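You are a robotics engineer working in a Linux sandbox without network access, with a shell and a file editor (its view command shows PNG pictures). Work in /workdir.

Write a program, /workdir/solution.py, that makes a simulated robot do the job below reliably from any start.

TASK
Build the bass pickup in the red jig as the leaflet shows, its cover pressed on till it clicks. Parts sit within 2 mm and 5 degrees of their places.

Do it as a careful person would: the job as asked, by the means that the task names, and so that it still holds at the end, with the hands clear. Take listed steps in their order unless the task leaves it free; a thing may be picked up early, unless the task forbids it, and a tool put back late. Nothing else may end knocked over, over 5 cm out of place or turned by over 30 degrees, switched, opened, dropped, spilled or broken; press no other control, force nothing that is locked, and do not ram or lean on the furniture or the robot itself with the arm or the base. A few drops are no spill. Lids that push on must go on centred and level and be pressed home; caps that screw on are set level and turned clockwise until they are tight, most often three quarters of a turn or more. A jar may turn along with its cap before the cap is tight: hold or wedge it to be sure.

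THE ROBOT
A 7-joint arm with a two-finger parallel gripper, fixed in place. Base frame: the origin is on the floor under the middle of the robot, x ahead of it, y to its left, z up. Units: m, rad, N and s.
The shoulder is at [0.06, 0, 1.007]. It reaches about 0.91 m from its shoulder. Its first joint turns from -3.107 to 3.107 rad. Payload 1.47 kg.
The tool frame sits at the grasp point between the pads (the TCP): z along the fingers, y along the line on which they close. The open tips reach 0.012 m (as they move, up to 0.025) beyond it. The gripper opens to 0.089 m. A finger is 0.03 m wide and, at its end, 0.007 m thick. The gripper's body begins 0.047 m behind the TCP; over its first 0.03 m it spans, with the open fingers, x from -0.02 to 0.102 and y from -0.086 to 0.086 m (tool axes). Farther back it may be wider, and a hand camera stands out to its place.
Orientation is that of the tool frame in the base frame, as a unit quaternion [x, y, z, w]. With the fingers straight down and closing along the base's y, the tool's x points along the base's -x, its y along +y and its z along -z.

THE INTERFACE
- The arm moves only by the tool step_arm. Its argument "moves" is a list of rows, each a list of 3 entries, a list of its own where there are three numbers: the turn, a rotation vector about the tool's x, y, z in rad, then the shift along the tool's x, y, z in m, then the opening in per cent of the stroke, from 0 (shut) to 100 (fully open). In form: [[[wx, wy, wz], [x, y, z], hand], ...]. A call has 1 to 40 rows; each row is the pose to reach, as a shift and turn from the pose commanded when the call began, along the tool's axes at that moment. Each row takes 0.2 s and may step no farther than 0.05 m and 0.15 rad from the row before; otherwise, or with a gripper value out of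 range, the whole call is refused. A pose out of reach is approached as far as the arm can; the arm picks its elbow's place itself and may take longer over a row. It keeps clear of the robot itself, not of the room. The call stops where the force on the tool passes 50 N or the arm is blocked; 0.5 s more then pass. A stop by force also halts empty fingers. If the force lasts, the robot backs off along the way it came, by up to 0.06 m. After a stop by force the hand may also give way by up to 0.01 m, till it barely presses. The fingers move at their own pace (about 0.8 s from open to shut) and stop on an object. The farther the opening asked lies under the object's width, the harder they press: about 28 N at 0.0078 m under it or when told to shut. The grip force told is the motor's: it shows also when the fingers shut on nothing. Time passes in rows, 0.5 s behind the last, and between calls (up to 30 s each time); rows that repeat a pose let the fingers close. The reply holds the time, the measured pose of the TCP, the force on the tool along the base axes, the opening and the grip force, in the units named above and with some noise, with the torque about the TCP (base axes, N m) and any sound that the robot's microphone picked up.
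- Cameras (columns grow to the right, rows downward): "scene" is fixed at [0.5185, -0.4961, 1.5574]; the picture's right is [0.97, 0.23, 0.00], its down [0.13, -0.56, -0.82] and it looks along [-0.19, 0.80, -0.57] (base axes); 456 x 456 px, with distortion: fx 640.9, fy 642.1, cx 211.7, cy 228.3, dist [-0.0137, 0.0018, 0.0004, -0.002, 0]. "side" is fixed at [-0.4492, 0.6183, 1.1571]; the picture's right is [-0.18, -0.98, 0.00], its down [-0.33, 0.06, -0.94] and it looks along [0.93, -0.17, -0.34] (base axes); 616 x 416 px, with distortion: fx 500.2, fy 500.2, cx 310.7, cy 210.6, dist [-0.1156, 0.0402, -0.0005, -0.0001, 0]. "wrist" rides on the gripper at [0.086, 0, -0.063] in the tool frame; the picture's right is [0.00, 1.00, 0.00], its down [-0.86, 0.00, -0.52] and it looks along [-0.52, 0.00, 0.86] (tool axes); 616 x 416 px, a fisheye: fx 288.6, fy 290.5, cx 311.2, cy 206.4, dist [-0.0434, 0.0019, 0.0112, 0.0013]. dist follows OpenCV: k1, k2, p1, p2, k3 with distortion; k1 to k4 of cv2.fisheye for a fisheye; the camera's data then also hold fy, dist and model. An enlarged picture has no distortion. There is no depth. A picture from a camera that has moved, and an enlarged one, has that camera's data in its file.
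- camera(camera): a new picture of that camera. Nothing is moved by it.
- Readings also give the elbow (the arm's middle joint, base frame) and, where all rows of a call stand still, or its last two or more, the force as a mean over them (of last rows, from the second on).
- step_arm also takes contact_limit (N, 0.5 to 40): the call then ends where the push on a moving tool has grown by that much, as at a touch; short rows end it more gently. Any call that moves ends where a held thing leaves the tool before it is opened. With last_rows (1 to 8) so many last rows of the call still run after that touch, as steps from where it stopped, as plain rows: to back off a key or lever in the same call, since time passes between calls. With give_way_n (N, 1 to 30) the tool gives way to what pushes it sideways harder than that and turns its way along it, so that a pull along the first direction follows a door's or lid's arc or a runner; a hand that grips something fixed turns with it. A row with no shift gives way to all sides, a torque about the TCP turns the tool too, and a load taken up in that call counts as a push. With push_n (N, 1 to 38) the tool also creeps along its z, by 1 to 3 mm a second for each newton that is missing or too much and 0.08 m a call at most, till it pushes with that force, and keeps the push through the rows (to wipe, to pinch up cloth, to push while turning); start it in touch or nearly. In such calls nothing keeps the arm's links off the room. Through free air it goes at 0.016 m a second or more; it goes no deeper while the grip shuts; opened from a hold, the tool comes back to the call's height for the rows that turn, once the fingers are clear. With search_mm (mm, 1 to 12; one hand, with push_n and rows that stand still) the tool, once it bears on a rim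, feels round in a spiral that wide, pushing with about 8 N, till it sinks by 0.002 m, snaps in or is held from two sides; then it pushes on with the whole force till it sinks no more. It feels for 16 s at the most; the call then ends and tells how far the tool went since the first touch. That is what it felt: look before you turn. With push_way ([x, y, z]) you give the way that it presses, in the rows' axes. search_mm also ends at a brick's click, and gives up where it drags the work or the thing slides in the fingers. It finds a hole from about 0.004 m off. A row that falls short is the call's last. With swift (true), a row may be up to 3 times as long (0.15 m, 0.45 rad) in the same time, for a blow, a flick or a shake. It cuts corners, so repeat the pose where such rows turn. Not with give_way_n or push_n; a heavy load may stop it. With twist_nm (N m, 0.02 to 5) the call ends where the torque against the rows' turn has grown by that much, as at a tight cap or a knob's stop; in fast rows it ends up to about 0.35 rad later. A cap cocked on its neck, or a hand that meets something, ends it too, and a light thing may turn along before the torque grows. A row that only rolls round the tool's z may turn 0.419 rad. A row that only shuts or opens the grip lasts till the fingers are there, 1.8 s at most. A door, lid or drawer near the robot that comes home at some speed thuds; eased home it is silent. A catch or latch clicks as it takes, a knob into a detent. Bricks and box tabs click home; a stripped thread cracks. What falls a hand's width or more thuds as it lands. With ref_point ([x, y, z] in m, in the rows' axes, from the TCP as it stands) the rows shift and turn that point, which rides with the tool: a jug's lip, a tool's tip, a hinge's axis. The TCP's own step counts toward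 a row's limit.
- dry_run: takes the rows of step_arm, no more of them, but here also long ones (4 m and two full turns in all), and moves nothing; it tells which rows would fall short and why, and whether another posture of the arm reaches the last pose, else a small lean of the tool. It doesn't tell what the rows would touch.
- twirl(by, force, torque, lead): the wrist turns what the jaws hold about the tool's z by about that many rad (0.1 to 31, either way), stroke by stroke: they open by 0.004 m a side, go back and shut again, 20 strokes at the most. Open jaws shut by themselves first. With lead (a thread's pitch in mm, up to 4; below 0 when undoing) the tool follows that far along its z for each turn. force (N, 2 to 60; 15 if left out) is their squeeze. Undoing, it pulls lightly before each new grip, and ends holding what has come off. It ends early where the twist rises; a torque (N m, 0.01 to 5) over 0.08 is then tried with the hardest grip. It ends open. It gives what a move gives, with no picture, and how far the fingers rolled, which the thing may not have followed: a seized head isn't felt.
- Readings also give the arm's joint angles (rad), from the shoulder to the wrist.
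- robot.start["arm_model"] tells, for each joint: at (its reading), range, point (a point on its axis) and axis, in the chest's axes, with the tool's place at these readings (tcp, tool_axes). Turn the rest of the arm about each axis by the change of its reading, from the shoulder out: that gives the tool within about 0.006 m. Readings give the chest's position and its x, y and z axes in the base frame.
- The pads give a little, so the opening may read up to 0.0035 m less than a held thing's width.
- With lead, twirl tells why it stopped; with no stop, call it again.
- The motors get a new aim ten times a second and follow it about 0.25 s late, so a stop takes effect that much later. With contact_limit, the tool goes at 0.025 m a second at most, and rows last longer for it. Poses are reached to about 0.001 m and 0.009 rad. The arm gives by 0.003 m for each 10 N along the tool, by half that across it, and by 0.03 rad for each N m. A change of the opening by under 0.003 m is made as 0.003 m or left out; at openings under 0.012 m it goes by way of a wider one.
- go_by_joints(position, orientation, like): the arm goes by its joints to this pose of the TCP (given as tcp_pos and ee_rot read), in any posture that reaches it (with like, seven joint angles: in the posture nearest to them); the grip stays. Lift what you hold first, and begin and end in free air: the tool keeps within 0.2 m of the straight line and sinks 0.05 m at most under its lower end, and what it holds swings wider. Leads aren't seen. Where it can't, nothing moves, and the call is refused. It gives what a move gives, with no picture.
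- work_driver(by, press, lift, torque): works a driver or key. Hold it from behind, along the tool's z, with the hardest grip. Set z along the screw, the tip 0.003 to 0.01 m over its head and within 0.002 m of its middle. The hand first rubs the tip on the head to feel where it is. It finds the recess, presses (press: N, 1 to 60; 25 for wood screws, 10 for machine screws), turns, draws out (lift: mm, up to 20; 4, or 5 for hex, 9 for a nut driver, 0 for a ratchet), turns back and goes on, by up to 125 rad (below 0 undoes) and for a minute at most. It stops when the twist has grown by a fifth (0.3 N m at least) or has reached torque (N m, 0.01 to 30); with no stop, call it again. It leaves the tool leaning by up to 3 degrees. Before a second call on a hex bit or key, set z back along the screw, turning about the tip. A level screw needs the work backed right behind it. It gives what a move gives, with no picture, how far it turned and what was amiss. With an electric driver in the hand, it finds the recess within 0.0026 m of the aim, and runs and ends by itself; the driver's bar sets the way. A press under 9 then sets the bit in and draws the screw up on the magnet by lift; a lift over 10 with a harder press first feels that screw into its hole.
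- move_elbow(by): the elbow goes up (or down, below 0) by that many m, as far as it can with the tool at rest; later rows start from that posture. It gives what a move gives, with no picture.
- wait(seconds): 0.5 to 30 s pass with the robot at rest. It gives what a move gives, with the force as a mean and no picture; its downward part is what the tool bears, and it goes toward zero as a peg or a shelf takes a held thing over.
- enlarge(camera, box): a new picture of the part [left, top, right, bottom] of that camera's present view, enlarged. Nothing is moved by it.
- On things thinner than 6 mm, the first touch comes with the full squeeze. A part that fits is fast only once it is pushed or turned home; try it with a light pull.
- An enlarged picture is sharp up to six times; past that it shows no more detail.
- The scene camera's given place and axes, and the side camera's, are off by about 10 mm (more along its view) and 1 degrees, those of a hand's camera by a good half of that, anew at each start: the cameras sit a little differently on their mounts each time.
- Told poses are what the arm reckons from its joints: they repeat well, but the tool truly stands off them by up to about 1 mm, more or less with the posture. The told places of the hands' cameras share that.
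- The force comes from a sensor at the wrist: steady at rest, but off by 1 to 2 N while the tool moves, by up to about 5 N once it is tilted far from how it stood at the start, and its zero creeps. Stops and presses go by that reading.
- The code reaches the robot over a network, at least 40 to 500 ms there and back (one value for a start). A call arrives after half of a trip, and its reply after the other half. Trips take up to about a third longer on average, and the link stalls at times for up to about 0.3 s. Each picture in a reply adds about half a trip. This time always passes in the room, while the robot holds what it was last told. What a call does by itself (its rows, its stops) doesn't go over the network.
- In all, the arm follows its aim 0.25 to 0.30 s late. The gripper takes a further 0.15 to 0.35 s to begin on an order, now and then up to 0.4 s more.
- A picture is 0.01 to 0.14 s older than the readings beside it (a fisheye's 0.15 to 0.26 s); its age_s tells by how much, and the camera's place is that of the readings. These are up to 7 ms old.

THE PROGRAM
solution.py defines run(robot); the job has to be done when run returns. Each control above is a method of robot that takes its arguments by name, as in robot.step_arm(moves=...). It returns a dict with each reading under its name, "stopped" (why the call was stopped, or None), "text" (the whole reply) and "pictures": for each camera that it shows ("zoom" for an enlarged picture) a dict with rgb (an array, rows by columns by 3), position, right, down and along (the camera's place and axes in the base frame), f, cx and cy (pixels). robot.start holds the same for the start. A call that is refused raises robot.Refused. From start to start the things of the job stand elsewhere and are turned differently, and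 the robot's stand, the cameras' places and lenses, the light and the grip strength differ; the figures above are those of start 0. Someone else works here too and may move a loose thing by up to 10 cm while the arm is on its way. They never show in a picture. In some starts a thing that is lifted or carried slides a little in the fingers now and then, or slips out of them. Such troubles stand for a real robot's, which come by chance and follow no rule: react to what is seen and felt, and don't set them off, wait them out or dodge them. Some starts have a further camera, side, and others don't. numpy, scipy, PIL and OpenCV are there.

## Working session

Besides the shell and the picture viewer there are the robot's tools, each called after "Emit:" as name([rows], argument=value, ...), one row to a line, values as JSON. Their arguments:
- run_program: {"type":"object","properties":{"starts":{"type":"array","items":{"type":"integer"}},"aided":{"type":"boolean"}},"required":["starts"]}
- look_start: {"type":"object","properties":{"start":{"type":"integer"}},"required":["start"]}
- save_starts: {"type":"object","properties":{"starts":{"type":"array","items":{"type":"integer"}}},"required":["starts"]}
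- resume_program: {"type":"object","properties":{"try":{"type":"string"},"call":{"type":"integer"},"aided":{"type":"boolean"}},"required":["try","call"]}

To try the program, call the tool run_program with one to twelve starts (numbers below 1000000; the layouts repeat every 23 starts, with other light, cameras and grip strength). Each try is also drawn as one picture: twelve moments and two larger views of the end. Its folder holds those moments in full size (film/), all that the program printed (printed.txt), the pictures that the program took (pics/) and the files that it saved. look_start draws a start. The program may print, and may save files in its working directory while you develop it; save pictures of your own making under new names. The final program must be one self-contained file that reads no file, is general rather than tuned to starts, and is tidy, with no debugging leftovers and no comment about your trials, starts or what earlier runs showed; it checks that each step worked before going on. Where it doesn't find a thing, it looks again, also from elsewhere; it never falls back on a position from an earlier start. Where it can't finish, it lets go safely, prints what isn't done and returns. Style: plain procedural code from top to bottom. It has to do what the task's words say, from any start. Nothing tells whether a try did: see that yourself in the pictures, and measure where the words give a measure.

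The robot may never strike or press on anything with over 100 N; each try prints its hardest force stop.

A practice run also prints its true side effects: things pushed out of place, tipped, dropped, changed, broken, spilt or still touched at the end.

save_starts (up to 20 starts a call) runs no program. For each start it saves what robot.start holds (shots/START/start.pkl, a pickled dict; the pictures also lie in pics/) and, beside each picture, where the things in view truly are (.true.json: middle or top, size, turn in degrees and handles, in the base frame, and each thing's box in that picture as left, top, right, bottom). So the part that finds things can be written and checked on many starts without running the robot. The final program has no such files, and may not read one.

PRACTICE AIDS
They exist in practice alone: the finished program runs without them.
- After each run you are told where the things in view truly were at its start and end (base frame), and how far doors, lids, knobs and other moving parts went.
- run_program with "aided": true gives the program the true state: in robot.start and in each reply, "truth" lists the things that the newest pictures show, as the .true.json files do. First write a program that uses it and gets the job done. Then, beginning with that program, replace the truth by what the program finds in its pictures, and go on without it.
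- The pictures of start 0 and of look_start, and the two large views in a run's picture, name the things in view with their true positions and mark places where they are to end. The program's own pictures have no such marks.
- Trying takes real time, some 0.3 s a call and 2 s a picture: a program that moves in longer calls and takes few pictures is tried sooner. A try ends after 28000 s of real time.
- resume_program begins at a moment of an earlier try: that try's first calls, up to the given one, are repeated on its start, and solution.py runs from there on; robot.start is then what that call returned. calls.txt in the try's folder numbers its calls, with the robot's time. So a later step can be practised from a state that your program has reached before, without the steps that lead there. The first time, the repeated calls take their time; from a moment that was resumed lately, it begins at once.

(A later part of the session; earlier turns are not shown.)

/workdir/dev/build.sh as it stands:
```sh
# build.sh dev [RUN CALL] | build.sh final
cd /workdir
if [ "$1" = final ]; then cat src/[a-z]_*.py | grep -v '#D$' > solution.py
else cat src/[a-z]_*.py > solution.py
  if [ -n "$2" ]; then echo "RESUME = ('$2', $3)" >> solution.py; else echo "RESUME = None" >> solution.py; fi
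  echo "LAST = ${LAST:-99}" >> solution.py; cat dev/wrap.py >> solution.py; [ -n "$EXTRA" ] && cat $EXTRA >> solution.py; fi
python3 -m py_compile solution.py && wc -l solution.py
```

```bash
cd /workdir && cut -c1-200 runs/030_start161/dev.txt | head -16; bash dev/build.sh dev 027_start172 565
```

```text
[1105.0|504|v0] === snapshot call 504 built 12
[1108.7|506|v0]   by joints 1 [ 1.17  0.55  0.    1.45 -0.    1.14 -2.5 ] [ 1.126  0.557  0.056  1.443 -0.03   1.148 -2.484] None
[1116.2|509|v1] pick pole None cost 10.0 floor 0.0 support 0.83 match 1.00 moved [0.3 0.2 0. ] [-0.1  0.1  0.3]
[1122.2|511|v1]   closed: short 0.1 gap 9.2 of 9.4 force [0.3, 0.1, 0.2] 27.8
[1124.1|512|v1] refused stage 1 [ 1.1837  0.5641  0.      1.4313 -0.0001  1.1463  0.5394]
[1126.0|513|v1]   by joints 0.25 [ 2.02  0.51 -0.45  2.21  0.85 -0.25  0.04] [ 2.281  0.178 -0.831  2.416  1.014 -0.175 -0.309] None
[1128.0|514|v1]   by joints 0.5 [ 1.74  0.53 -0.3   1.95  0.57  0.22  0.2 ] [ 1.538  0.138 -0.312  2.222  0.449  0.325  0.063] None
[1129.5|515|v1]   by joints 0.75 [ 1.46  0.55 -0.15  1.69  0.28  0.68  0.37] [ 1.48   0.326 -0.351  1.852  0.36   0.785  0.157] None
[1130.9|516|v1]   by joints 1 [ 1.18  0.56  0.    1.43 -0.    1.15  0.54] [ 1.187  0.571 -0.003  1.419  0.003  1.155  0.539] None
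[1135.2|518|v2]   hold support 0.91 shift [ 0.4  0.4 -0.3] [-0.3 -7.8  0. ]
[1140.5|520|v2] set down pole [ -19.2 -149.2   -8.2] up [-0.  0. -1.] dz 0.9 [-0.2, 0.4, 0.0]
[1152.5|527|v5] inspected pole [ -17.6 -149.9   -8.6] up [-0. -0.  1.] merit 0.89 off [ 0.6 -1.6 -0.4]
[1152.5|527|v5] --- again 527 built 12
[1161.2|530|v6] pick pole [9.4 0.  0.  0.  8.  5.5] cost 0.0 floor 12.5 support 0.91 match 1.00 moved [ 0.4 -0.2  0. ] [-0.  -0.2  0. ]
[1166.8|532|v6]   closed: short 0.1 gap 9.5 of 9.4 force [-0.2, 0.4, -0.2] 27.7
[1171.2|535|v7]   hold support 0.90 shift [ 0.3  0.1 -0.4] [0.7 0.2 0. ]
1799 solution.py
```

Emit:
resume_program(try="027_start172", call=565)

```text
start 172: the program ran to its end; ended at 1300 s after 63 calls; force stops 0; side effects: none; picture: runs/031_start172/film.png
truly, at the start (base frame, m): brass baseplate middle [0.088, 0.681, 0.759], turned 137.0 degrees; bar magnet middle [0.185, 0.694, 0.758], turned -45.0 degrees; wooden spacer middle [0.126, 0.773, 0.743], turned -158.0 degrees; wound coil middle [0.443, 0.254, 0.746], turned 71.0 degrees; wooden spacer middle [0.207, 0.716, 0.758], turned -45.0 degrees; wound coil middle [0.519, 0.393, 0.753], turned -67.0 degrees; steel pole piece middle [0.443, 0.556, 0.759], turned -135.0 degrees; steel pole piece middle [0.272, 0.424, 0.751], turned -60.0 degrees; steel pole piece middle [0.292, 0.297, 0.751], turned 62.0 degrees; steel pole piece middle [0.447, 0.345, 0.759], turned 87.0 degrees; steel pole piece middle [0.425, 0.627, 0.745], turned -45.0 degrees; steel pole piece middle [0.424, 0.585, 0.759], turned -2.0 degrees; steel pole piece middle [0.585, 0.442, 0.751], turned -21.0 degrees; steel pole piece middle [0.523, 0.528, 0.745], turned -46.0 degrees;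 white pickup cover middle [0.242, 0.751, 0.759], turned -45.0 degrees; short valve middle [0.761, 0.253, 0.786], turned -45.0 degrees
truly, at the end (base frame, m): brass baseplate middle [0.308, 0.564, 0.768], turned 135.0 degrees; bar magnet middle [0.308, 0.564, 0.765], turned -45.0 degrees; wooden spacer middle [0.294, 0.55, 0.765], turned -45.0 degrees; wound coil middle [0.316, 0.572, 0.775], turned 135.0 degrees; wooden spacer middle [0.322, 0.578, 0.765], turned -45.0 degrees; wound coil middle [0.3, 0.556, 0.775], turned -45.0 degrees; steel pole piece middle [0.337, 0.552, 0.773], turned -165.0 degrees; steel pole piece middle [0.323, 0.565, 0.773], turned -103.0 degrees; steel pole piece middle [0.296, 0.592, 0.773], turned 29.0 degrees; steel pole piece middle [0.309, 0.578, 0.773], turned 62.0 degrees; steel pole piece middle [0.307, 0.549, 0.773], turned 151.0 degrees; steel pole piece middle [0.293, 0.562, 0.773], turned -30.0 degrees; steel pole piece middle [0.28, 0.576, 0.773], turned -20.0 degrees; steel pole piece middle [0.32, 0.535, 0.773], turned -149.0 degrees; white pickup cover middle [0.308, 0.564, 0.773], turned -45.0 degrees; red pickup jig middle [0.308, 0.563, 0.755], turned -45.0 degrees
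[1297.4|626|v21] The pickup is built and its cover is pressed home.
```

```bash
cd /workdir && cut -c1-200 runs/031_start172/dev.txt | head -60
```

```text
[1166.9|565|v0] === snapshot call 565 built 14
[1175.9|571|v2]   by joints 1 [ 1.29  0.47  0.    1.57  0.    1.1  -1.28] [ 1.248  0.475  0.049  1.569 -0.024  1.1   -1.267] None
[1193.9|587|v10]   jig support 0.65 [ 0.3 -0.1 -0.3] -0.1
[1193.9|587|v10]    cover [-76.9  46.   13.3] up 0.76 merit 0.78
[1223.1|593|v13] inspected cover [-76.9  45.8  13.5] up [0.   0.65 0.76] merit 0.78 off [-0.1 -0.2  0.2]
[1235.9|595|v14] pick cover [ 53.2   0.   48.  -22.   13.    5.5] cost 46.8 floor 3.6 support 0.75 match 1.00 moved [-0.1  0.4 -0.3] [0.  0.1 0. ]
[1241.4|597|v14]   closed: short -0.7 gap 57.3 of 57.3 force [0.5, -0.4, 0.7] 28.0
[1245.2|599|v15]   hold support 0.84 shift [-0.3 -0.1  0.7] [-0.5 -0.  -0.5]
[1251.0|601|v15] set down cover [-120.4 -169.3    1.4] up [-0.19  0.06  0.98] dz -0.4 [0.4, -0.5, 0.8]
[1261.6|608|v18] inspected cover [-117.  -168.8   -9.7] up [-0.   -0.01  1.  ] merit 0.90 off [  2.8  -2.1 -11.2]
[1261.6|608|v18] --- again 608 built 14
[1266.8|610|v19] pick cover [53.   0.   0.   0.  13.   5.5] cost 0.2 floor 7.8 support 0.89 match 1.00 moved [-0.  -0.1  0.5] [-0.1  0.1 -0. ]
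[1272.0|612|v19]   closed: short -0.1 gap 53.2 of 53.0 force [0.2, 0.5, 0.5] 27.7
[1276.2|615|v20]   hold support 0.83 shift [ 0.4  0.2 -0.2] [0.1 0.2 0.1]
[1276.2|615|v20]   jig support 0.79 [-0.4  0.3  0.2] -0.1
[1276.2|615|v20]   base baseplate support 0.82 [ 0.1 -0.3 -0. ] 0.0
[1277.5|616|v20]   over [ 0.1  0.2 24.9] lift 0.0
[1281.4|617|v20]   down [ 0.1 -0.   2.2] [0.3, -0.2, 1.1] True
[1284.2|619|v21]   jig support 0.88 [0.2 0.3 0.2] 0.0
[1284.2|619|v21]   base baseplate support 0.76 [ 0.1 -0.2  0. ] 0.0
[1284.2|619|v21]   seated support 0.85 match 1.00 side 0.1 z 1.8..1.9
[1284.2|619|v21] === snapshot call 619 built 15
[1289.5|622|v21]   touch 1.8
[1292.5|623|v21] press 20 0.9 [-3.1, -7.7, 19.6] []
[1295.5|624|v21] press 28 0.3 [-5.4, -12.7, 27.7] ['heard: snap']
[1297.4|626|v21]   touch 0.7
[1297.4|626|v21] The pickup is built and its cover is pressed home.
[1299.8|628|v21] real 269 cpu 36 views 21
```

```bash
cd /workdir && rm -rf dev/src_032 && cp -r src dev/src_032 && awk 'length>125 && !/#D$/' src/*.py; bash dev/build.sh dev
```

```text
1799 solution.py
```

Emit:
run_program(starts=[184,185,186,187,188,189,190,191,192,193,194,195])

```text
start 184: the program ran to its end; ended at 633 s after 290 calls; force stops 0; side effects: none; picture: runs/032_start184/film.png
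truly, at the start (base frame, m): brass baseplate middle [0.159, 0.668, 0.763], turned -45.0 degrees; bar magnet middle [0.19, 0.753, 0.754], turned 44.0 degrees; wooden spacer middle [0.324, 0.443, 0.743], turned -52.0 degrees; wound coil middle [0.511, 0.284, 0.746], turned -17.0 degrees; wooden spacer middle [0.359, 0.717, 0.751], turned -96.0 degrees; wound coil middle [0.528, 0.449, 0.754], turned -136.0 degrees; steel pole piece middle [0.356, 0.481, 0.759], turned -17.0 degrees; steel pole piece middle [0.425, 0.525, 0.759], turned -106.0 degrees; steel pole piece middle [0.453, 0.461, 0.759], turned 20.0 degrees; steel pole piece middle [0.559, 0.37, 0.751], turned 176.0 degrees; steel pole piece middle [0.472, 0.508, 0.759], turned 160.0 degrees; steel pole piece middle [0.55, 0.566, 0.751], turned -148.0 degrees; steel pole piece middle [0.441, 0.324, 0.751], turned -13.0 degrees; steel pole piece middle [0.367, 0.334, 0.751], turned -84.0 degrees; white pickup cover middle [0.277, 0.786, 0.759], turned -45.0 degrees; red pickup jig middle [0.343, 0.598, 0.755], turned -45.0 degrees
truly, at the end (base frame, m): brass baseplate middle [0.343, 0.599, 0.768], turned -45.0 degrees; bar magnet middle [0.343, 0.599, 0.765], turned 135.0 degrees; wooden spacer middle [0.329, 0.586, 0.765], turned -45.0 degrees; wound coil middle [0.351, 0.608, 0.775], turned -45.0 degrees; wooden spacer middle [0.357, 0.613, 0.765], turned -45.0 degrees; wound coil middle [0.335, 0.591, 0.775], turned -45.0 degrees; steel pole piece middle [0.358, 0.601, 0.773], turned -51.0 degrees; steel pole piece middle [0.355, 0.571, 0.773], turned -138.0 degrees; steel pole piece middle [0.328, 0.598, 0.773], turned 1.0 degrees; steel pole piece middle [0.341, 0.584, 0.773], turned 156.0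 degrees; steel pole piece middle [0.372, 0.587, 0.773], turned 120.0 degrees; steel pole piece middle [0.331, 0.628, 0.773], turned -97.0 degrees; steel pole piece middle [0.315, 0.611, 0.773], turned -64.0 degrees; steel pole piece middle [0.344, 0.614, 0.773], turned -126.0 degrees; white pickup cover middle [0.343, 0.599, 0.773], turned -45.0 degrees; red pickup jig middle [0.343, 0.599, 0.755], turned -45.0 degrees
[ 629.8|288|v76] The pickup is built and its cover is pressed home.

start 185: the program ran to its end; ended at 586 s after 265 calls; force stops 0; side effects: none; picture: runs/032_start185/film.png
truly, at the start (base frame, m): brass baseplate middle [0.122, 0.614, 0.763], turned 103.0 degrees; bar magnet middle [0.185, 0.694, 0.758], turned -45.0 degrees; wooden spacer middle [0.091, 0.724, 0.743], turned -136.0 degrees; wound coil middle [0.517, 0.376, 0.752], turned 126.0 degrees; wooden spacer middle [0.207, 0.716, 0.758], turned -45.0 degrees; wound coil middle [0.525, 0.454, 0.754], turned 139.0 degrees; steel pole piece middle [0.404, 0.5, 0.759], turned 44.0 degrees; steel pole piece middle [0.438, 0.475, 0.759], turned -98.0 degrees; steel pole piece middle [0.499, 0.309, 0.751], turned 174.0 degrees; steel pole piece middle [0.486, 0.337, 0.751], turned 86.0 degrees; steel pole piece middle [0.424, 0.584, 0.759], turned -22.0 degrees; steel pole piece middle [0.308, 0.433, 0.759], turned 89.0 degrees; steel pole piece middle [0.47, 0.448, 0.759], turned -104.0 degrees; steel pole piece middle [0.333, 0.273, 0.751], turned -159.0 degrees; white pickup cover middle [0.242, 0.751, 0.759], turned -45.0 degrees
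truly, at the end (base frame, m): brass baseplate middle [0.308, 0.564, 0.768], turned 135.0 degrees; bar magnet middle [0.308, 0.565, 0.765], turned -45.0 degrees; wound coil middle [0.3, 0.556, 0.775], turned 135.0 degrees; wooden spacer middle [0.322, 0.578, 0.765], turned -45.0 degrees; wound coil middle [0.316, 0.572, 0.775], turned 135.0 degrees; steel pole piece middle [0.28, 0.576, 0.773], turned 12.0 degrees; steel pole piece middle [0.309, 0.579, 0.773], turned -118.0 degrees; steel pole piece middle [0.306, 0.549, 0.773], turned 150.0 degrees; steel pole piece middle [0.336, 0.552, 0.773], turned 93.0 degrees; steel pole piece middle [0.32, 0.536, 0.773], turned -61.0 degrees; steel pole piece middle [0.323, 0.565, 0.773], turned 62.0 degrees; steel pole piece middle [0.293, 0.563, 0.773], turned -129.0 degrees; steel pole piece middle [0.296, 0.593, 0.773], turned 178.0 degrees; white pickup cover middle [0.308, 0.564, 0.773], turned -45.0 degrees; red pickup jig middle [0.308, 0.563, 0.755], turned -45.0 degrees; pickup kit board middle [0.308, 0.563, 0.747], turned -45.0 degrees
[ 583.4|263|v67] The pickup is built and its cover is pressed home.

start 186: the program ran to its end; ended at 698 s after 296 calls; force stops 0; side effects: none; picture: runs/032_start186/film.png
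truly, at the start (base frame, m): brass baseplate middle [0.396, 0.531, 0.756], turned -5.0 degrees; bar magnet middle [0.522, 0.46, 0.758], turned -90.0 degrees; wooden spacer middle [0.491, 0.46, 0.758], turned -90.0 degrees; wound coil middle [0.572, 0.079, 0.754], turned 10.0 degrees; wooden spacer middle [0.429, 0.442, 0.758], turned 70.0 degrees; wound coil middle [0.535, -0.024, 0.746], turned -44.0 degrees; steel pole piece middle [0.493, 0.138, 0.759], turned 156.0 degrees; steel pole piece middle [0.587, 0.184, 0.759], turned -13.0 degrees; steel pole piece middle [0.632, 0.005, 0.751], turned -159.0 degrees; steel pole piece middle [0.369, 0.026, 0.751], turned -81.0 degrees; steel pole piece middle [0.644, 0.232, 0.745], turned -90.0 degrees; steel pole piece middle [0.588, 0.126, 0.759], turned 38.0 degrees; steel pole piece middle [0.345, 0.084, 0.751], turned -70.0 degrees; steel pole piece middle [0.311, -0.009, 0.751], turned 42.0 degrees; white pickup cover middle [0.602, 0.46, 0.759], turned -90.0 degrees; red pickup jig middle [0.515, 0.28, 0.755], turned -90.0 degrees
truly, at the end (base frame, m): brass baseplate middle [0.516, 0.28, 0.768], turned -90.0 degrees; bar magnet middle [0.516, 0.28, 0.765], turned -90.0 degrees; wooden spacer middle [0.535, 0.28, 0.765], turned -90.0 degrees; wound coil middle [0.504, 0.28, 0.775], turned 90.0 degrees; wooden spacer middle [0.496, 0.281, 0.765], turned 90.0 degrees; wound coil middle [0.527, 0.281, 0.775], turned -90.0 degrees; steel pole piece middle [0.527, 0.271, 0.773], turned 108.0 degrees; steel pole piece middle [0.527, 0.252, 0.773], turned -53.0 degrees; steel pole piece middle [0.504, 0.309, 0.773], turned -156.0 degrees; steel pole piece middle [0.527, 0.29, 0.773], turned -103.0 degrees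; steel pole piece middle [0.504, 0.252, 0.773], turned -101.0 degrees; steel pole piece middle [0.504, 0.29, 0.773], turned 21.0 degrees; steel pole piece middle [0.527, 0.309, 0.773], turned -105.0 degrees; steel pole piece middle [0.504, 0.271, 0.773], turned 17.0 degrees; white pickup cover middle [0.516, 0.28, 0.773], turned -90.0 degrees; red pickup jig middle [0.515, 0.28, 0.755], turned -90.0 degrees
[ 695.1|294|v79] The pickup is built and its cover is pressed home.

start 187: the program ran to its end; ended at 538 s after 243 calls; force stops 0; side effects: none; picture: runs/032_start187/film.png
truly, at the start (base frame, m): brass baseplate middle [0.435, 0.41, 0.763], turned -90.0 degrees; bar magnet middle [0.513, 0.483, 0.751], turned 16.0 degrees; wooden spacer middle [0.491, 0.41, 0.758], turned -90.0 degrees; wound coil middle [0.535, 0.03, 0.754], turned -115.0 degrees; wooden spacer middle [0.612, 0.282, 0.751], turned 114.0 degrees; wound coil middle [0.356, -0.063, 0.746], turned -10.0 degrees; steel pole piece middle [0.622, 0.169, 0.759], turned -153.0 degrees; steel pole piece middle [0.463, 0.108, 0.759], turned 75.0 degrees; steel pole piece middle [0.549, -0.089, 0.751], turned 177.0 degrees; steel pole piece middle [0.618, -0.005, 0.759], turned 42.0 degrees; steel pole piece middle [0.42, 0.152, 0.759], turned -159.0 degrees; steel pole piece middle [0.557, 0.118, 0.759], turned -70.0 degrees; steel pole piece middle [0.43, -0.065, 0.751], turned -155.0 degrees; steel pole piece middle [0.316, 0.028, 0.751], turned -176.0 degrees; white pickup cover middle [0.602, 0.41, 0.759], turned -90.0 degrees; red pickup jig middle [0.515, 0.23, 0.755], turned -90.0 degrees
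truly, at the end (base frame, m): brass baseplate middle [0.516, 0.231, 0.768], turned -90.0 degrees; bar magnet middle [0.516, 0.231, 0.765], turned -90.0 degrees; wooden spacer middle [0.536, 0.231, 0.765], turned -90.0 degrees; wound coil middle [0.505, 0.231, 0.775], turned -90.0 degrees; wooden spacer middle [0.497, 0.231, 0.765], turned 90.0 degrees; wound coil middle [0.528, 0.231, 0.775], turned 90.0 degrees; steel pole piece middle [0.505, 0.221, 0.773], turned 170.0 degrees; steel pole piece middle [0.505, 0.203, 0.773], turned 46.0 degrees; steel pole piece middle [0.504, 0.24, 0.773], turned 165.0 degrees; steel pole piece middle [0.527, 0.24, 0.773], turned 14.0 degrees; steel pole piece middle [0.527, 0.259, 0.773], turned 168.0 degrees; steel pole piece middle [0.527, 0.202, 0.773], turned -108.0 degrees; steel pole piece middle [0.504, 0.259, 0.773], turned -164.0 degrees; steel pole piece middle [0.527, 0.221, 0.773], turned 161.0 degrees; white pickup cover middle [0.516, 0.231, 0.773], turned -90.0 degrees; red pickup jig middle [0.515, 0.231, 0.755], turned -90.0 degrees
[ 534.9|241|v60] The pickup is built and its cover is pressed home.

start 188: the program ran to its end; ended at 728 s after 329 calls; force stops 0; side effects: none; picture: runs/032_start188/film.png
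truly, at the start (base frame, m): brass baseplate middle [0.124, 0.633, 0.763], turned -45.0 degrees; bar magnet middle [0.185, 0.694, 0.758], turned -45.0 degrees; wooden spacer middle [0.039, 0.667, 0.743], turned 65.0 degrees; wound coil middle [0.355, 0.259, 0.746], turned -22.0 degrees; wooden spacer middle [0.413, 0.598, 0.751], turned 139.0 degrees; wound coil middle [0.561, 0.468, 0.754], turned -40.0 degrees; steel pole piece middle [0.274, 0.411, 0.745], turned -44.0 degrees; steel pole piece middle [0.394, 0.443, 0.759], turned -157.0 degrees; steel pole piece middle [0.455, 0.276, 0.751], turned 29.0 degrees; steel pole piece middle [0.54, 0.392, 0.751], turned -4.0 degrees; steel pole piece middle [0.419, 0.498, 0.759], turned 173.0 degrees; steel pole piece middle [0.442, 0.456, 0.759], turned -103.0 degrees; steel pole piece middle [0.557, 0.363, 0.751], turned -119.0 degrees; steel pole piece middle [0.531, 0.3, 0.751], turned 105.0 degrees; white pickup cover middle [0.242, 0.751, 0.759], turned -45.0 degrees; red pickup jig middle [0.308, 0.562, 0.755], turned -45.0 degrees
truly, at the end (base frame, m): brass baseplate middle [0.308, 0.563, 0.768], turned -45.0 degrees; bar magnet middle [0.308, 0.564, 0.765], turned -45.0 degrees; wooden spacer middle [0.294, 0.549, 0.765], turned 135.0 degrees; wound coil middle [0.316, 0.572, 0.775], turned -45.0 degrees; wooden spacer middle [0.322, 0.578, 0.765], turned 135.0 degrees; wound coil middle [0.3, 0.555, 0.775], turned -45.0 degrees; steel pole piece middle [0.32, 0.535, 0.773], turned -93.0 degrees; steel pole piece middle [0.28, 0.576, 0.773], turned -175.0 degrees; steel pole piece middle [0.309, 0.578, 0.773], turned 12.0 degrees; steel pole piece middle [0.323, 0.565, 0.773], turned -25.0 degrees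; steel pole piece middle [0.336, 0.552, 0.773], turned 154.0 degrees; steel pole piece middle [0.293, 0.562, 0.773], turned -129.0 degrees; steel pole piece middle [0.296, 0.592, 0.773], turned -132.0 degrees; steel pole piece middle [0.307, 0.548, 0.773], turned 90.0 degrees; white pickup cover middle [0.308, 0.563, 0.773], turned -45.0 degrees; red pickup jig middle [0.308, 0.563, 0.755], turned -45.0 degrees
[ 725.2|327|v91] The pickup is built and its cover is pressed home.

start 189: the program ran to its end; ended at 593 s after 252 calls; force stops 0; side effects: none; picture: runs/032_start189/film.png
truly, at the start (base frame, m): brass baseplate middle [0.08, 0.562, 0.763], turned -85.0 degrees; bar magnet middle [0.15, 0.659, 0.758], turned -45.0 degrees; wooden spacer middle [0.128, 0.637, 0.758], turned -45.0 degrees; wound coil middle [0.307, 0.218, 0.746], turned -43.0 degrees; wooden spacer middle [0.33, 0.613, 0.751], turned 165.0 degrees; wound coil middle [0.453, 0.46, 0.754], turned -45.0 degrees; steel pole piece middle [0.261, 0.383, 0.759], turned -156.0 degrees; steel pole piece middle [0.286, 0.421, 0.759], turned -155.0 degrees; steel pole piece middle [0.501, 0.472, 0.751], turned 31.0 degrees; steel pole piece middle [0.42, 0.371, 0.759], turned -131.0 degrees; steel pole piece middle [0.467, 0.507, 0.751], turned -119.0 degrees; steel pole piece middle [0.402, 0.505, 0.759], turned 58.0 degrees; steel pole piece middle [0.335, 0.261, 0.751], turned 24.0 degrees; steel pole piece middle [0.45, 0.267, 0.751], turned -2.0 degrees; white pickup cover middle [0.206, 0.716, 0.759], turned -45.0 degrees; red pickup jig middle [0.272, 0.527, 0.755], turned -45.0 degrees
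truly, at the end (base frame, m): brass baseplate middle [0.272, 0.528, 0.768], turned -45.0 degrees; bar magnet middle [0.272, 0.528, 0.765], turned -45.0 degrees; wooden spacer middle [0.259, 0.514, 0.765], turned -45.0 degrees; wound coil middle [0.28, 0.536, 0.775], turned -45.0 degrees; wooden spacer middle [0.286, 0.542, 0.765], turned 135.0 degrees; wound coil middle [0.264, 0.52, 0.775], turned -45.0 degrees; steel pole piece middle [0.284, 0.5, 0.773], turned 150.0 degrees; steel pole piece middle [0.244, 0.54, 0.773], turned 152.0 degrees; steel pole piece middle [0.26, 0.557, 0.773], turned 30.0 degrees; steel pole piece middle [0.3, 0.517, 0.773], turned -153.0 degrees; steel pole piece middle [0.287, 0.53, 0.773], turned -119.0 degrees; steel pole piece middle [0.257, 0.526, 0.773], turned 27.0 degrees; steel pole piece middle [0.274, 0.543, 0.773], turned 1.0 degrees; steel pole piece middle [0.271, 0.513, 0.773], turned -29.0 degrees; white pickup cover middle [0.272, 0.528, 0.773], turned -45.0 degrees; red pickup jig middle [0.272, 0.528, 0.755], turned -45.0 degrees
[ 590.3|250|v63] The pickup is built and its cover is pressed home.

start 190: the program ran to its end; ended at 755 s after 373 calls; force stops 0; side effects: none; picture: runs/032_start190/film.png
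truly, at the start (base frame, m): brass baseplate middle [0.385, 0.378, 0.757], turned 90.0 degrees; bar magnet middle [0.621, 0.246, 0.751], turned -57.0 degrees; wooden spacer middle [0.491, 0.36, 0.758], turned -90.0 degrees; wound coil middle [0.489, -0.182, 0.746], turned 117.0 degrees; wooden spacer middle [0.553, 0.384, 0.758], turned 97.0 degrees; wound coil middle [0.587, -0.098, 0.751], turned -39.0 degrees; steel pole piece middle [0.645, 0.033, 0.745], turned 90.0 degrees; steel pole piece middle [0.606, 0.035, 0.759], turned -165.0 degrees; steel pole piece middle [0.539, -0.086, 0.745], turned -176.0 degrees; steel pole piece middle [0.341, -0.022, 0.751], turned -41.0 degrees; steel pole piece middle [0.642, 0.134, 0.745], turned 86.0 degrees; steel pole piece middle [0.608, 0.084, 0.759], turned 164.0 degrees; steel pole piece middle [0.37, -0.057, 0.751], turned 21.0 degrees; steel pole piece middle [0.62, -0.006, 0.759], turned 27.0 degrees; white pickup cover middle [0.602, 0.36, 0.759], turned -90.0 degrees; red pickup jig middle [0.515, 0.18, 0.755], turned -90.0 degrees
truly, at the end (base frame, m): brass baseplate middle [0.516, 0.181, 0.768], turned 90.0 degrees; bar magnet middle [0.516, 0.181, 0.765], turned -90.0 degrees; wooden spacer middle [0.536, 0.182, 0.765], turned -90.0 degrees; wound coil middle [0.528, 0.181, 0.775], turned 90.0 degrees; wooden spacer middle [0.496, 0.181, 0.765], turned 90.0 degrees; wound coil middle [0.504, 0.181, 0.775], turned -90.0 degrees; steel pole piece middle [0.505, 0.172, 0.773], turned 164.0 degrees; steel pole piece middle [0.504, 0.21, 0.773], turned 165.0 degrees; steel pole piece middle [0.504, 0.191, 0.773], turned 105.0 degrees; steel pole piece middle [0.528, 0.172, 0.773], turned -46.0 degrees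; steel pole piece middle [0.504, 0.153, 0.773], turned -174.0 degrees; steel pole piece middle [0.527, 0.191, 0.773], turned 135.0 degrees; steel pole piece middle [0.527, 0.153, 0.773], turned 15.0 degrees; steel pole piece middle [0.527, 0.21, 0.773], turned 16.0 degrees; white pickup cover middle [0.516, 0.181, 0.773], turned -90.0 degrees; red pickup jig middle [0.515, 0.181, 0.755], turned -90.0 degrees
[ 752.4|371|v106] The pickup is built and its cover is pressed home.

start 191: the program ran to its end; ended at 612 s after 309 calls; force stops 0; side effects: none; picture: runs/032_start191/film.png
truly, at the start (base frame, m): brass baseplate middle [0.389, 0.349, 0.759], turned -174.0 degrees; bar magnet middle [0.639, 0.222, 0.743], turned 90.0 degrees; wooden spacer middle [0.491, 0.31, 0.758], turned -90.0 degrees; wound coil middle [0.537, -0.045, 0.754], turned -90.0 degrees; wooden spacer middle [0.604, 0.34, 0.751], turned 178.0 degrees; wound coil middle [0.595, -0.045, 0.754], turned -90.0 degrees; steel pole piece middle [0.606, 0.063, 0.759], turned -149.0 degrees; steel pole piece middle [0.387, 0.05, 0.745], turned -91.0 degrees; steel pole piece middle [0.473, -0.194, 0.751], turned -2.0 degrees; steel pole piece middle [0.492, -0.106, 0.759], turned 74.0 degrees; steel pole piece middle [0.463, 0.008, 0.759], turned -90.0 degrees; steel pole piece middle [0.401, 0.018, 0.759], turned 44.0 degrees; steel pole piece middle [0.571, -0.154, 0.751], turned 91.0 degrees; steel pole piece middle [0.564, -0.183, 0.751], turned -35.0 degrees; white pickup cover middle [0.566, 0.393, 0.757], turned 175.0 degrees; red pickup jig middle [0.515, 0.13, 0.755], turned -90.0 degrees
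truly, at the end (base frame, m): brass baseplate middle [0.516, 0.131, 0.768], turned 90.0 degrees; bar magnet middle [0.516, 0.131, 0.765], turned 90.0 degrees; wooden spacer middle [0.536, 0.131, 0.765], turned -90.0 degrees; wound coil middle [0.528, 0.131, 0.775], turned -90.0 degrees; wooden spacer middle [0.497, 0.131, 0.765], turned 90.0 degrees; wound coil middle [0.505, 0.131, 0.775], turned -90.0 degrees; steel pole piece middle [0.505, 0.159, 0.773], turned -174.0 degrees; steel pole piece middle [0.504, 0.103, 0.773], turned -34.0 degrees; steel pole piece middle [0.528, 0.103, 0.773], turned -5.0 degrees; steel pole piece middle [0.528, 0.16, 0.773], turned 56.0 degrees; steel pole piece middle [0.505, 0.122, 0.773], turned -125.0 degrees; steel pole piece middle [0.504, 0.14, 0.773], turned 15.0 degrees; steel pole piece middle [0.528, 0.141, 0.773], turned 91.0 degrees; steel pole piece middle [0.527, 0.122, 0.773], turned -46.0 degrees; white pickup cover middle [0.516, 0.131, 0.773], turned 90.0 degrees; red pickup jig middle [0.515, 0.131, 0.755], turned -90.0 degrees
[ 609.9|307|v84] The pickup is built and its cover is pressed home.

start 192: the program ran to its end; ended at 716 s after 304 calls; force stops 0; side effects: none; picture: runs/032_start192/film.png
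truly, at the start (base frame, m): brass baseplate middle [0.097, 0.705, 0.756], turned -123.0 degrees; bar magnet middle [0.221, 0.73, 0.758], turned -45.0 degrees; wooden spacer middle [0.199, 0.708, 0.758], turned -45.0 degrees; wound coil middle [0.482, 0.489, 0.754], turned -45.0 degrees; wooden spacer middle [0.243, 0.752, 0.758], turned -45.0 degrees; wound coil middle [0.421, 0.279, 0.746], turned -125.0 degrees; steel pole piece middle [0.433, 0.491, 0.759], turned 92.0 degrees; steel pole piece middle [0.339, 0.491, 0.759], turned -46.0 degrees; steel pole piece middle [0.501, 0.407, 0.759], turned -179.0 degrees; steel pole piece middle [0.544, 0.325, 0.751], turned -83.0 degrees; steel pole piece middle [0.449, 0.562, 0.759], turned -137.0 degrees; steel pole piece middle [0.492, 0.591, 0.759], turned 46.0 degrees; steel pole piece middle [0.481, 0.273, 0.751], turned -59.0 degrees; steel pole piece middle [0.472, 0.352, 0.751], turned 177.0 degrees; white pickup cover middle [0.277, 0.786, 0.759], turned -45.0 degrees; red pickup jig middle [0.343, 0.598, 0.755], turned -45.0 degrees
truly, at the end (base frame, m): brass baseplate middle [0.343, 0.599, 0.768], turned 135.0 degrees; bar magnet middle [0.343, 0.6, 0.765], turned -45.0 degrees; wooden spacer middle [0.357, 0.614, 0.765], turned -45.0 degrees; wound coil middle [0.335, 0.592, 0.775], turned -45.0 degrees; wooden spacer middle [0.33, 0.585, 0.765], turned -45.0 degrees; wound coil middle [0.351, 0.608, 0.775], turned -45.0 degrees; steel pole piece middle [0.355, 0.571, 0.773], turned 62.0 degrees; steel pole piece middle [0.328, 0.599, 0.773], turned -84.0 degrees; steel pole piece middle [0.345, 0.614, 0.773], turned 173.0 degrees; steel pole piece middle [0.342, 0.585, 0.773], turned -90.0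 degrees; steel pole piece middle [0.372, 0.587, 0.773], turned -171.0 degrees; steel pole piece middle [0.315, 0.612, 0.773], turned 82.0 degrees; steel pole piece middle [0.331, 0.628, 0.773], turned -62.0 degrees; steel pole piece middle [0.358, 0.601, 0.773], turned -178.0 degrees; white pickup cover middle [0.343, 0.599, 0.773], turned -45.0 degrees; red pickup jig middle [0.343, 0.599, 0.755], turned -45.0 degrees
[ 712.6|302|v74] The pickup is built and its cover is pressed home.

start 193: the program ran to its end; ended at 737 s after 336 calls; force stops 0; side effects: none; picture: runs/032_start193/film.png
truly, at the start (base frame, m): brass baseplate middle [0.032, 0.603, 0.76], turned -113.0 degrees; bar magnet middle [0.094, 0.668, 0.755], turned -35.0 degrees; wooden spacer middle [0.304, 0.645, 0.751], turned 99.0 degrees; wound coil middle [0.412, 0.419, 0.754], turned -45.0 degrees; wooden spacer middle [0.391, 0.547, 0.751], turned -27.0 degrees; wound coil middle [0.453, 0.46, 0.754], turned -45.0 degrees; steel pole piece middle [0.341, 0.451, 0.759], turned -38.0 degrees; steel pole piece middle [0.263, 0.395, 0.759], turned 18.0 degrees; steel pole piece middle [0.42, 0.262, 0.751], turned -140.0 degrees; steel pole piece middle [0.423, 0.328, 0.759], turned -111.0 degrees; steel pole piece middle [0.287, 0.413, 0.759], turned -87.0 degrees; steel pole piece middle [0.347, 0.411, 0.759], turned -179.0 degrees; steel pole piece middle [0.519, 0.427, 0.759], turned 70.0 degrees; steel pole piece middle [0.546, 0.341, 0.751], turned 48.0 degrees; white pickup cover middle [0.144, 0.747, 0.759], turned 18.0 degrees; red pickup jig middle [0.272, 0.527, 0.755], turned -45.0 degrees
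truly, at the end (base frame, m): brass baseplate middle [0.273, 0.528, 0.768], turned 135.0 degrees; bar magnet middle [0.273, 0.528, 0.765], turned -45.0 degrees; wooden spacer middle [0.259, 0.514, 0.765], turned 135.0 degrees; wound coil middle [0.281, 0.537, 0.775], turned -45.0 degrees; wooden spacer middle [0.287, 0.541, 0.765], turned -45.0 degrees; wound coil middle [0.265, 0.52, 0.775], turned -45.0 degrees; steel pole piece middle [0.301, 0.516, 0.773], turned -60.0 degrees; steel pole piece middle [0.245, 0.54, 0.773], turned -32.0 degrees; steel pole piece middle [0.258, 0.527, 0.773], turned -144.0 degrees; steel pole piece middle [0.274, 0.543, 0.773], turned -117.0 degrees; steel pole piece middle [0.261, 0.557, 0.773], turned -91.0 degrees; steel pole piece middle [0.288, 0.53, 0.773], turned 151.0 degrees; steel pole piece middle [0.271, 0.513, 0.773], turned 62.0 degrees; steel pole piece middle [0.285, 0.5, 0.773], turned 29.0 degrees; white pickup cover middle [0.273, 0.528, 0.773], turned -45.0 degrees; red pickup jig middle [0.273, 0.528, 0.755], turned -45.0 degrees
[ 734.5|334|v83] The pickup is built and its cover is pressed home.

start 194: the program ran to its end; ended at 627 s after 319 calls; force stops 0; side effects: none; picture: runs/032_start194/film.png
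truly, at the start (base frame, m): brass baseplate middle [0.017, 0.608, 0.76], turned -150.0 degrees; bar magnet middle [0.115, 0.694, 0.758], turned -45.0 degrees; wooden spacer middle [0.208, 0.447, 0.751], turned 154.0 degrees; wound coil middle [0.376, 0.454, 0.754], turned -45.0 degrees; wooden spacer middle [0.066, 0.748, 0.751], turned -155.0 degrees; wound coil middle [0.417, 0.495, 0.754], turned -45.0 degrees; steel pole piece middle [0.314, 0.665, 0.748], turned -121.0 degrees; steel pole piece middle [0.408, 0.545, 0.759], turned 58.0 degrees; steel pole piece middle [0.397, 0.328, 0.751], turned 147.0 degrees; steel pole piece middle [0.493, 0.355, 0.751], turned 138.0 degrees; steel pole piece middle [0.272, 0.458, 0.759], turned 64.0 degrees; steel pole piece middle [0.385, 0.573, 0.759], turned 163.0 degrees; steel pole piece middle [0.443, 0.412, 0.759], turned 163.0 degrees; steel pole piece middle [0.311, 0.269, 0.751], turned -33.0 degrees; white pickup cover middle [0.171, 0.751, 0.759], turned -45.0 degrees
truly, at the end (base frame, m): brass baseplate middle [0.237, 0.563, 0.768], turned 135.0 degrees; bar magnet middle [0.237, 0.564, 0.765], turned -45.0 degrees; wooden spacer middle [0.251, 0.578, 0.765], turned 135.0 degrees; wound coil middle [0.245, 0.572, 0.775], turned -45.0 degrees; wooden spacer middle [0.223, 0.55, 0.765], turned 135.0 degrees; wound coil middle [0.229, 0.555, 0.775], turned -45.0 degrees; steel pole piece middle [0.249, 0.535, 0.773], turned 32.0 degrees; steel pole piece middle [0.222, 0.562, 0.773], turned 40.0 degrees; steel pole piece middle [0.265, 0.552, 0.773], turned 127.0 degrees; steel pole piece middle [0.238, 0.578, 0.773], turned 120.0 degrees; steel pole piece middle [0.209, 0.575, 0.773], turned 25.0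 degrees; steel pole piece middle [0.236, 0.549, 0.773], turned 150.0 degrees; steel pole piece middle [0.225, 0.592, 0.773], turned 131.0 degrees; steel pole piece middle [0.252, 0.565, 0.773], turned -60.0 degrees; white pickup cover middle [0.237, 0.563, 0.773], turned -45.0 degrees; red pickup jig middle [0.237, 0.563, 0.755], turned -45.0 degrees
[ 624.3|314|v88] The pickup is built and its cover is pressed home.

start 195: the program ran to its end; ended at 819 s after 396 calls; force stops 0; side effects: none; picture: runs/032_start195/film.png
truly, at the start (base frame, m): brass baseplate middle [0.088, 0.681, 0.759], turned 137.0 degrees; bar magnet middle [0.185, 0.694, 0.758], turned -45.0 degrees; wooden spacer middle [0.126, 0.773, 0.743], turned -158.0 degrees; wound coil middle [0.443, 0.254, 0.746], turned 71.0 degrees; wooden spacer middle [0.207, 0.716, 0.758], turned -45.0 degrees; wound coil middle [0.519, 0.393, 0.753], turned -67.0 degrees; steel pole piece middle [0.443, 0.556, 0.759], turned -135.0 degrees; steel pole piece middle [0.272, 0.424, 0.751], turned -60.0 degrees; steel pole piece middle [0.292, 0.297, 0.751], turned 62.0 degrees; steel pole piece middle [0.447, 0.345, 0.759], turned 87.0 degrees; steel pole piece middle [0.425, 0.627, 0.745], turned -45.0 degrees; steel pole piece middle [0.424, 0.585, 0.759], turned -2.0 degrees; steel pole piece middle [0.585, 0.442, 0.751], turned -21.0 degrees; steel pole piece middle [0.523, 0.528, 0.745], turned -46.0 degrees; white pickup cover middle [0.242, 0.751, 0.759], turned -45.0 degrees; red pickup jig middle [0.308, 0.562, 0.755], turned -45.0 degrees
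truly, at the end (base frame, m): brass baseplate middle [0.308, 0.563, 0.768], turned 137.0 degrees; bar magnet middle [0.308, 0.563, 0.765], turned -43.0 degrees; wooden spacer middle [0.294, 0.548, 0.765], turned -43.0 degrees; wound coil middle [0.316, 0.571, 0.775], turned 137.0 degrees; wooden spacer middle [0.321, 0.577, 0.765], turned -43.0 degrees; wound coil middle [0.3, 0.554, 0.775], turned -43.0 degrees; steel pole piece middle [0.309, 0.577, 0.773], turned -160.0 degrees; steel pole piece middle [0.323, 0.564, 0.773], turned -103.0 degrees; steel pole piece middle [0.337, 0.551, 0.773], turned 30.0 degrees; steel pole piece middle [0.295, 0.59, 0.773], turned 70.0 degrees; steel pole piece middle [0.307, 0.547, 0.773], turned -61.0 degrees; steel pole piece middle [0.28, 0.573, 0.773], turned -27.0 degrees; steel pole piece middle [0.293, 0.56, 0.773], turned -29.0 degrees; steel pole piece middle [0.321, 0.534, 0.773], turned -177.0 degrees; white pickup cover middle [0.308, 0.563, 0.773], turned -43.0 degrees; red pickup jig middle [0.308, 0.562, 0.755], turned -43.0 degrees
[ 816.7|393|v113] The pickup is built and its cover is pressed home.
```

```bash
cd /workdir; for r in runs/032_*; do echo "== $r $(tail -1 $r/dev.txt | cut -c1-70)"; grep -h "Looking again\|travel stopped\|refused stage\|helped\|^.*press \|CRASH" $r/dev.txt | cut -c1-140; done
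```

```text
== runs/032_start184 [ 632.8|290|v76] real 1342 cpu 40 views 76
[ 624.4|285|v76] press 20 0.6 [-2.5, -7.8, 19.5] []
[ 627.6|286|v76] press 28 -0.5 [-4.1, -11.7, 27.9] ['heard: snap']
== runs/032_start185 [ 586.4|265|v67] real 1390 cpu 31 views 67
[ 577.7|260|v67] press 20 0.8 [-3.1, -8.4, 19.8] []
[ 580.9|261|v67] press 28 0.4 [-4.5, -13.2, 28.0] ['heard: snap']
== runs/032_start186 [ 698.0|296|v79] real 1696 cpu 30 views 79
[ 692.7|292|v79] press 20 0.2 [-5.8, -5.4, 19.7] ['heard: snap']
== runs/032_start187 [ 537.7|243|v60] real 1397 cpu 28 views 60
[ 532.9|239|v60] press 20 0.6 [-7.9, -5.1, 19.4] ['heard: snap']
== runs/032_start188 [ 728.2|329|v91] real 1417 cpu 48 views 91
[ 207.6|92|v24] travel stopped joints allow a turn about the tool's z of: [2.443, -4.538] [ 1.496  0.548  0.084  1.761 -0.415  0.651  1.203]
[ 207.6|92|v24] Looking again, as the spacer is not in the fingers.
[ 722.4|325|v91] press 20 0.3 [-4.0, -9.9, 19.5] ['heard: snap']
== runs/032_start189 [ 593.2|252|v63] real 1452 cpu 28 views 63
[ 588.2|248|v63] press 20 0.2 [-1.6, -7.6, 18.8] ['heard: snap']
== runs/032_start190 [ 754.9|373|v106] real 1792 cpu 45 views 106
[ 750.1|369|v106] press 20 0.3 [-8.3, -1.9, 19.4] ['heard: snap']
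== runs/032_start191 [ 612.3|309|v84] real 1390 cpu 43 views 84
[ 608.1|305|v84] press 20 0.1 [-8.0, -4.6, 19.4] ['heard: snap']
== runs/032_start192 [ 715.7|304|v74] real 1594 cpu 37 views 74
[ 167.0|70|v19]   helped to 2.3 [0.3, 0.3, 0.6]
[ 176.7|73|v19]   helped to 2.1 [1.5, 0.8, 2.5]
[ 208.8|86|v22]   helped to 2.4 [0.2, 1.4, 2.3]
[ 218.6|89|v22]   helped to 2.4 [0.6, -0.2, 0.8]
[ 706.2|299|v74] press 20 0.6 [-2.9, -8.5, 20.6] []
[ 709.5|300|v74] press 28 0.2 [-4.6, -12.8, 28.1] ['heard: snap']
== runs/032_start193 [ 737.3|336|v83] real 1580 cpu 37 views 83
[ 240.1|105|v30]   helped to 2.5 [1.3, 0.0, 2.1]
[ 249.6|108|v30]   helped to 2.6 [0.7, -0.8, 0.9]
[ 298.4|132|v36]   helped to 2.2 [0.1, -0.9, 2.0]
[ 307.7|135|v36]   helped to 2.5 [0.9, -0.5, 1.6]
[ 335.7|148|v39]   helped to 2.1 [0.6, 0.0, 2.3]
[ 345.3|151|v39]   helped to 2.5 [0.7, -0.4, 0.8]
[ 732.0|332|v83] press 20 0.3 [-3.9, -9.7, 20.4] ['heard: snap']
== runs/032_start194 [ 626.8|316|v88] real 1418 cpu 39 views 88
[ 495.4|244|v66] travel stopped joints allow a turn about the tool's z of: [3.316, -3.491] [ 1.758  0.429 -0.061  1.887 -0.375  0.929  0.154
[ 495.4|244|v66] Looking again, as the pole is not in the fingers.
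[ 541.2|271|v78] refused stage 1 [ 1.3977  0.4087  0.      1.6679 -0.0001  1.0649  0.0333]
[ 543.0|272|v78] refused stage 0.5 [ 1.7853  0.3648 -0.315   2.224  -0.0256  0.0405  0.1247]
[ 543.0|272|v78] refused stage 0.75 [ 1.5915  0.3868 -0.1575  1.9459 -0.0128  0.5527  0.079 ]
[ 622.1|312|v88] press 20 0.4 [-1.6, -10.3, 19.8] ['heard: snap']
== runs/032_start195 [ 819.3|395|v113] real 1729 cpu 60 views 113
[ 243.4|115|v32] refused stage 1 [1.2368 0.4165 0.     1.6571 0.     1.0681 0.5473]
[ 651.1|308|v86] Looking again, as the pole is not in the fingers.
[ 811.5|390|v113] press 20 1.3 [-1.9, -7.4, 19.6] []
[ 814.6|391|v113] press 28 0.3 [-4.2, -13.7, 28.8] ['heard: snap']
```

```bash
cd /workdir && sed -n '/snapshot call.*built 2/,/snapshot call.*built 4/p' runs/032_start193/dev.txt | grep -v "jig support" | cut -c1-170; grep -A8 "541.2|271" runs/032_start194/dev.txt | cut -c1-170
```

```text
[ 181.2|88|v27] === snapshot call 88 built 2
[ 187.0|90|v28] pick spacer [5.6 0.  0.  0.  4.3 5.5] cost 0.3 floor 1.5 support 0.91 match 0.96 moved [-0.9  0.3 -0. ] [-0.1 -0.1 -0.2]
[ 192.5|92|v28]   closed: short 0.5 gap 5.7 of 5.6 force [0.0, -0.3, -0.3] 26.7
[ 197.0|95|v29]   hold support 0.87 shift [-0.4 -0.4  0.1] [-0.  -0.8  0.6]
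[ 197.0|95|v29]   base baseplate support 0.78 [ 0.4 -0.5  0.1] -0.0
[ 198.6|96|v29]   over [ 0.5 -0.   5.9] lift 0.0
[ 200.9|97|v29]   down [0.2 0.2 2.4] [0.3, -0.2, -0.2] True
[ 218.7|98|v29]   search [ 3.4 -1.   2.4] [-1.1, 0.0, 3.2] t 17.8 chest axes: [[1.0, 0.0, 0.0001], [0.0, 1
[ 221.7|100|v30]   base baseplate support 0.75 [-0.4  0.5  0.1] -0.3
[ 221.7|100|v30]   seated support 0.85 match 0.98 side 1.2 z -0.9..1.9
[ 233.7|104|v30]   touch 3.2
[ 240.1|105|v30]   helped to 2.5 [1.3, 0.0, 2.1]
[ 243.2|107|v30]   touch 2.6
[ 249.6|108|v30]   helped to 2.6 [0.7, -0.8, 0.9]
[ 252.5|110|v30]   touch 2.4
[ 262.2|117|v33] inspected spacer [ 4.2 19.2  7.4] up [-0.04  0.02  1.  ] merit 0.83 off [ 2.8 -3.1  2.4]
[ 262.2|117|v33] --- again 117 built 2
[ 267.6|119|v34] pick spacer [  5.6 -20.    6.    0.    3.6   3. ] cost 5.1 floor 0.9 support 0.84 match 0.99 moved [-0.4  0.2  0. ] [-0.1 -0.1  0.1]
[ 273.4|121|v34]   closed: short 0.1 gap 5.7 of 5.6 force [0.3, -0.3, 0.1] 26.4
[ 277.4|124|v35]   hold support 0.97 shift [-3.2 -0.5  5.6] [-1.5 -5.8  0.2]
[ 277.4|124|v35]   base baseplate support 0.78 [-0.2  0.3  0.1] -0.2
[ 279.3|125|v35]   over [0.4 0.8 6.1] lift 0.0
[ 281.7|126|v35]   down [-0.4 -0.2 -1.6] [0.1, -0.1, 1.2] False
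[ 284.9|128|v36]   base baseplate support 0.76 [-0.  -0.1  0. ] -0.4
[ 284.9|128|v36]   seated support 0.86 match 0.97 side 1.2 z 1.1..2.0
[ 291.9|131|v36]   touch 2.5
[ 298.4|132|v36]   helped to 2.2 [0.1, -0.9, 2.0]
[ 301.3|134|v36]   touch 2.5
[ 307.7|135|v36]   helped to 2.5 [0.9, -0.5, 1.6]
[ 310.8|137|v36]   touch 2.7
[ 320.4|144|v39] inspected spacer [-3.2 19.   7.4] up [ 0.04 -0.    1.  ] merit 0.86 off [-2.6  1.9  2.4]
[ 320.4|144|v39] --- again 144 built 2
[ 329.2|147|v39]   touch 2.2
[ 335.7|148|v39]   helped to 2.1 [0.6, 0.0, 2.3]
[ 338.9|150|v39]   touch 2.4
[ 345.3|151|v39]   helped to 2.5 [0.7, -0.4, 0.8]
[ 348.3|153|v39]   touch 2.5
[ 351.4|156|v40] pick spacer [ 5.6  4.  -6.   0.   2.9  5.5] cost 23.1 floor 0.4 support 0.96 match 0.97 moved [-0.3  0.2 -0. ] [ 0.   0.  -0.6]
[ 357.0|158|v40]   closed: short 0.7 gap 5.7 of 5.6 force [-0.2, -0.3, -0.3] 26.4
[ 362.8|160|v41]   hold support 0.77 shift [ 0.1 -0.2  0.3] [0.  0.2 0.3]
[ 370.3|162|v41] set down spacer [-100.2  -50.4   -9.2] up [0. 0. 1.] dz 0.1 [0.2, -0.3, 0.2]
[ 381.9|169|v44] inspected spacer [-100.1  -50.5   -9.3] up [ 0. -0.  1.] merit 0.91 off [ 0.  -0.1 -0.1]
[ 381.9|169|v44] --- again 169 built 2
[ 386.5|171|v45] pick spacer [5.6 0.  0.  0.  4.3 5.5] cost 0.1 floor 1.3 support 0.97 match 0.62 moved [-0.7  0.   0. ] [ 0. -0. -0.]
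[ 392.3|173|v45]   closed: short 0.3 gap 5.7 of 5.6 force [0.1, -0.5, 0.3] 26.7
[ 398.5|176|v46]   hold support 0.90 shift [-0.1 -0.5  0.2] [-0.  -0.3  0.5]
[ 398.5|176|v46]   base baseplate support 0.80 [-0.4  0.2  0.1] -0.4
[ 400.1|177|v46]   over [ 0.3 -0.   5.8] lift 0.0
[ 402.3|178|v46]   down [0.5 0.3 2.9] [-0.2, 0.3, 0.6] True
[ 411.1|179|v46]   search [ 1.  -0.4  0.1] [0.2, -0.3, 0.9] t 8.8 stopped in row 3: it sank and bears agai
[ 414.1|181|v47]   base baseplate support 0.76 [0.5 0.5 0.1] -0.0
[ 414.1|181|v47]   seated support 0.90 match 0.98 side 0.5 z 0.5..0.9
[ 426.8|185|v47]   touch 0.8
[ 427.9|186|v47] === snapshot call 186 built 3
[ 435.5|189|v48] pick spacer [5.6 0.  0.  0.  4.3 5.5] cost 0.5 floor 1.6 support 0.93 match 0.42 moved [-0.1  0.1 -0. ] [-0.1 -0.  -0.2]
[ 441.1|191|v48]   closed: short -0.1 gap 5.7 of 5.6 force [0.0, -0.3, -0.1] 26.7
[ 445.9|194|v49]   hold support 0.87 shift [-0.6 -0.4  0.2] [-0.  -0.3  0.6]
[ 445.9|194|v49]   base baseplate support 0.78 [0.3 0.5 0. ] -0.0
[ 447.6|195|v49]   over [0.1 0.6 6.4] lift 0.0
[ 449.6|196|v49]   down [0.1 0.2 2.4] [-0.1, -0.1, 0.6] True
[ 458.9|197|v49]   search [-1.3 -0.1 -0. ] [0.3, 0.8, 0.5] t 9.3 stopped in row 3: it sank and bears agai
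[ 462.1|199|v50]   base baseplate support 0.75 [-0.   0.3  0.1] -0.0
[ 462.1|199|v50]   seated support 0.90 match 0.91 side 0.3 z -0.6..-0.3
[ 474.4|203|v50]   touch 0.5
[ 475.4|204|v50] === snapshot call 204 built 4
[ 541.2|271|v78] refused stage 1 [ 1.3977  0.4087  0.      1.6679 -0.0001  1.0649  0.0333]
[ 543.0|272|v78]   by joints 0.25 [ 1.98  0.34 -0.47  2.5  -0.04 -0.47  0.17] [ 2.384  0.044 -0.742  2.637  0.435 -0.356 -0.283] None
[ 543.0|272|v78] refused stage 0.5 [ 1.7853  0.3648 -0.315   2.224  -0.0256  0.0405  0.1247]
[ 543.0|272|v78] refused stage 0.75 [ 1.5915  0.3868 -0.1575  1.9459 -0.0128  0.5527  0.079 ]
[ 546.0|273|v78]   by joints 1 [ 1.4   0.41  0.    1.67 -0.    1.06  0.03] [ 1.372  0.408  0.03   1.667 -0.009  1.063  0.037] None
[ 549.0|275|v79]   hold support 0.90 shift [ 0.9 -0.1 -0.4] [ 0.1 -0.2 -0.1]
[ 555.2|277|v79] set down pole [ -99.1 -150.2   -8.8] up [ 0.  0. -1.] dz 0.3 [0.7, 0.2, -0.1]
[ 565.9|284|v82] inspected pole [ -98.7 -151.2   -8.5] up [-0.  0.  1.] merit 0.80 off [-0.4 -1.   0.3]
[ 565.9|284|v82] --- again 284 built 13
```

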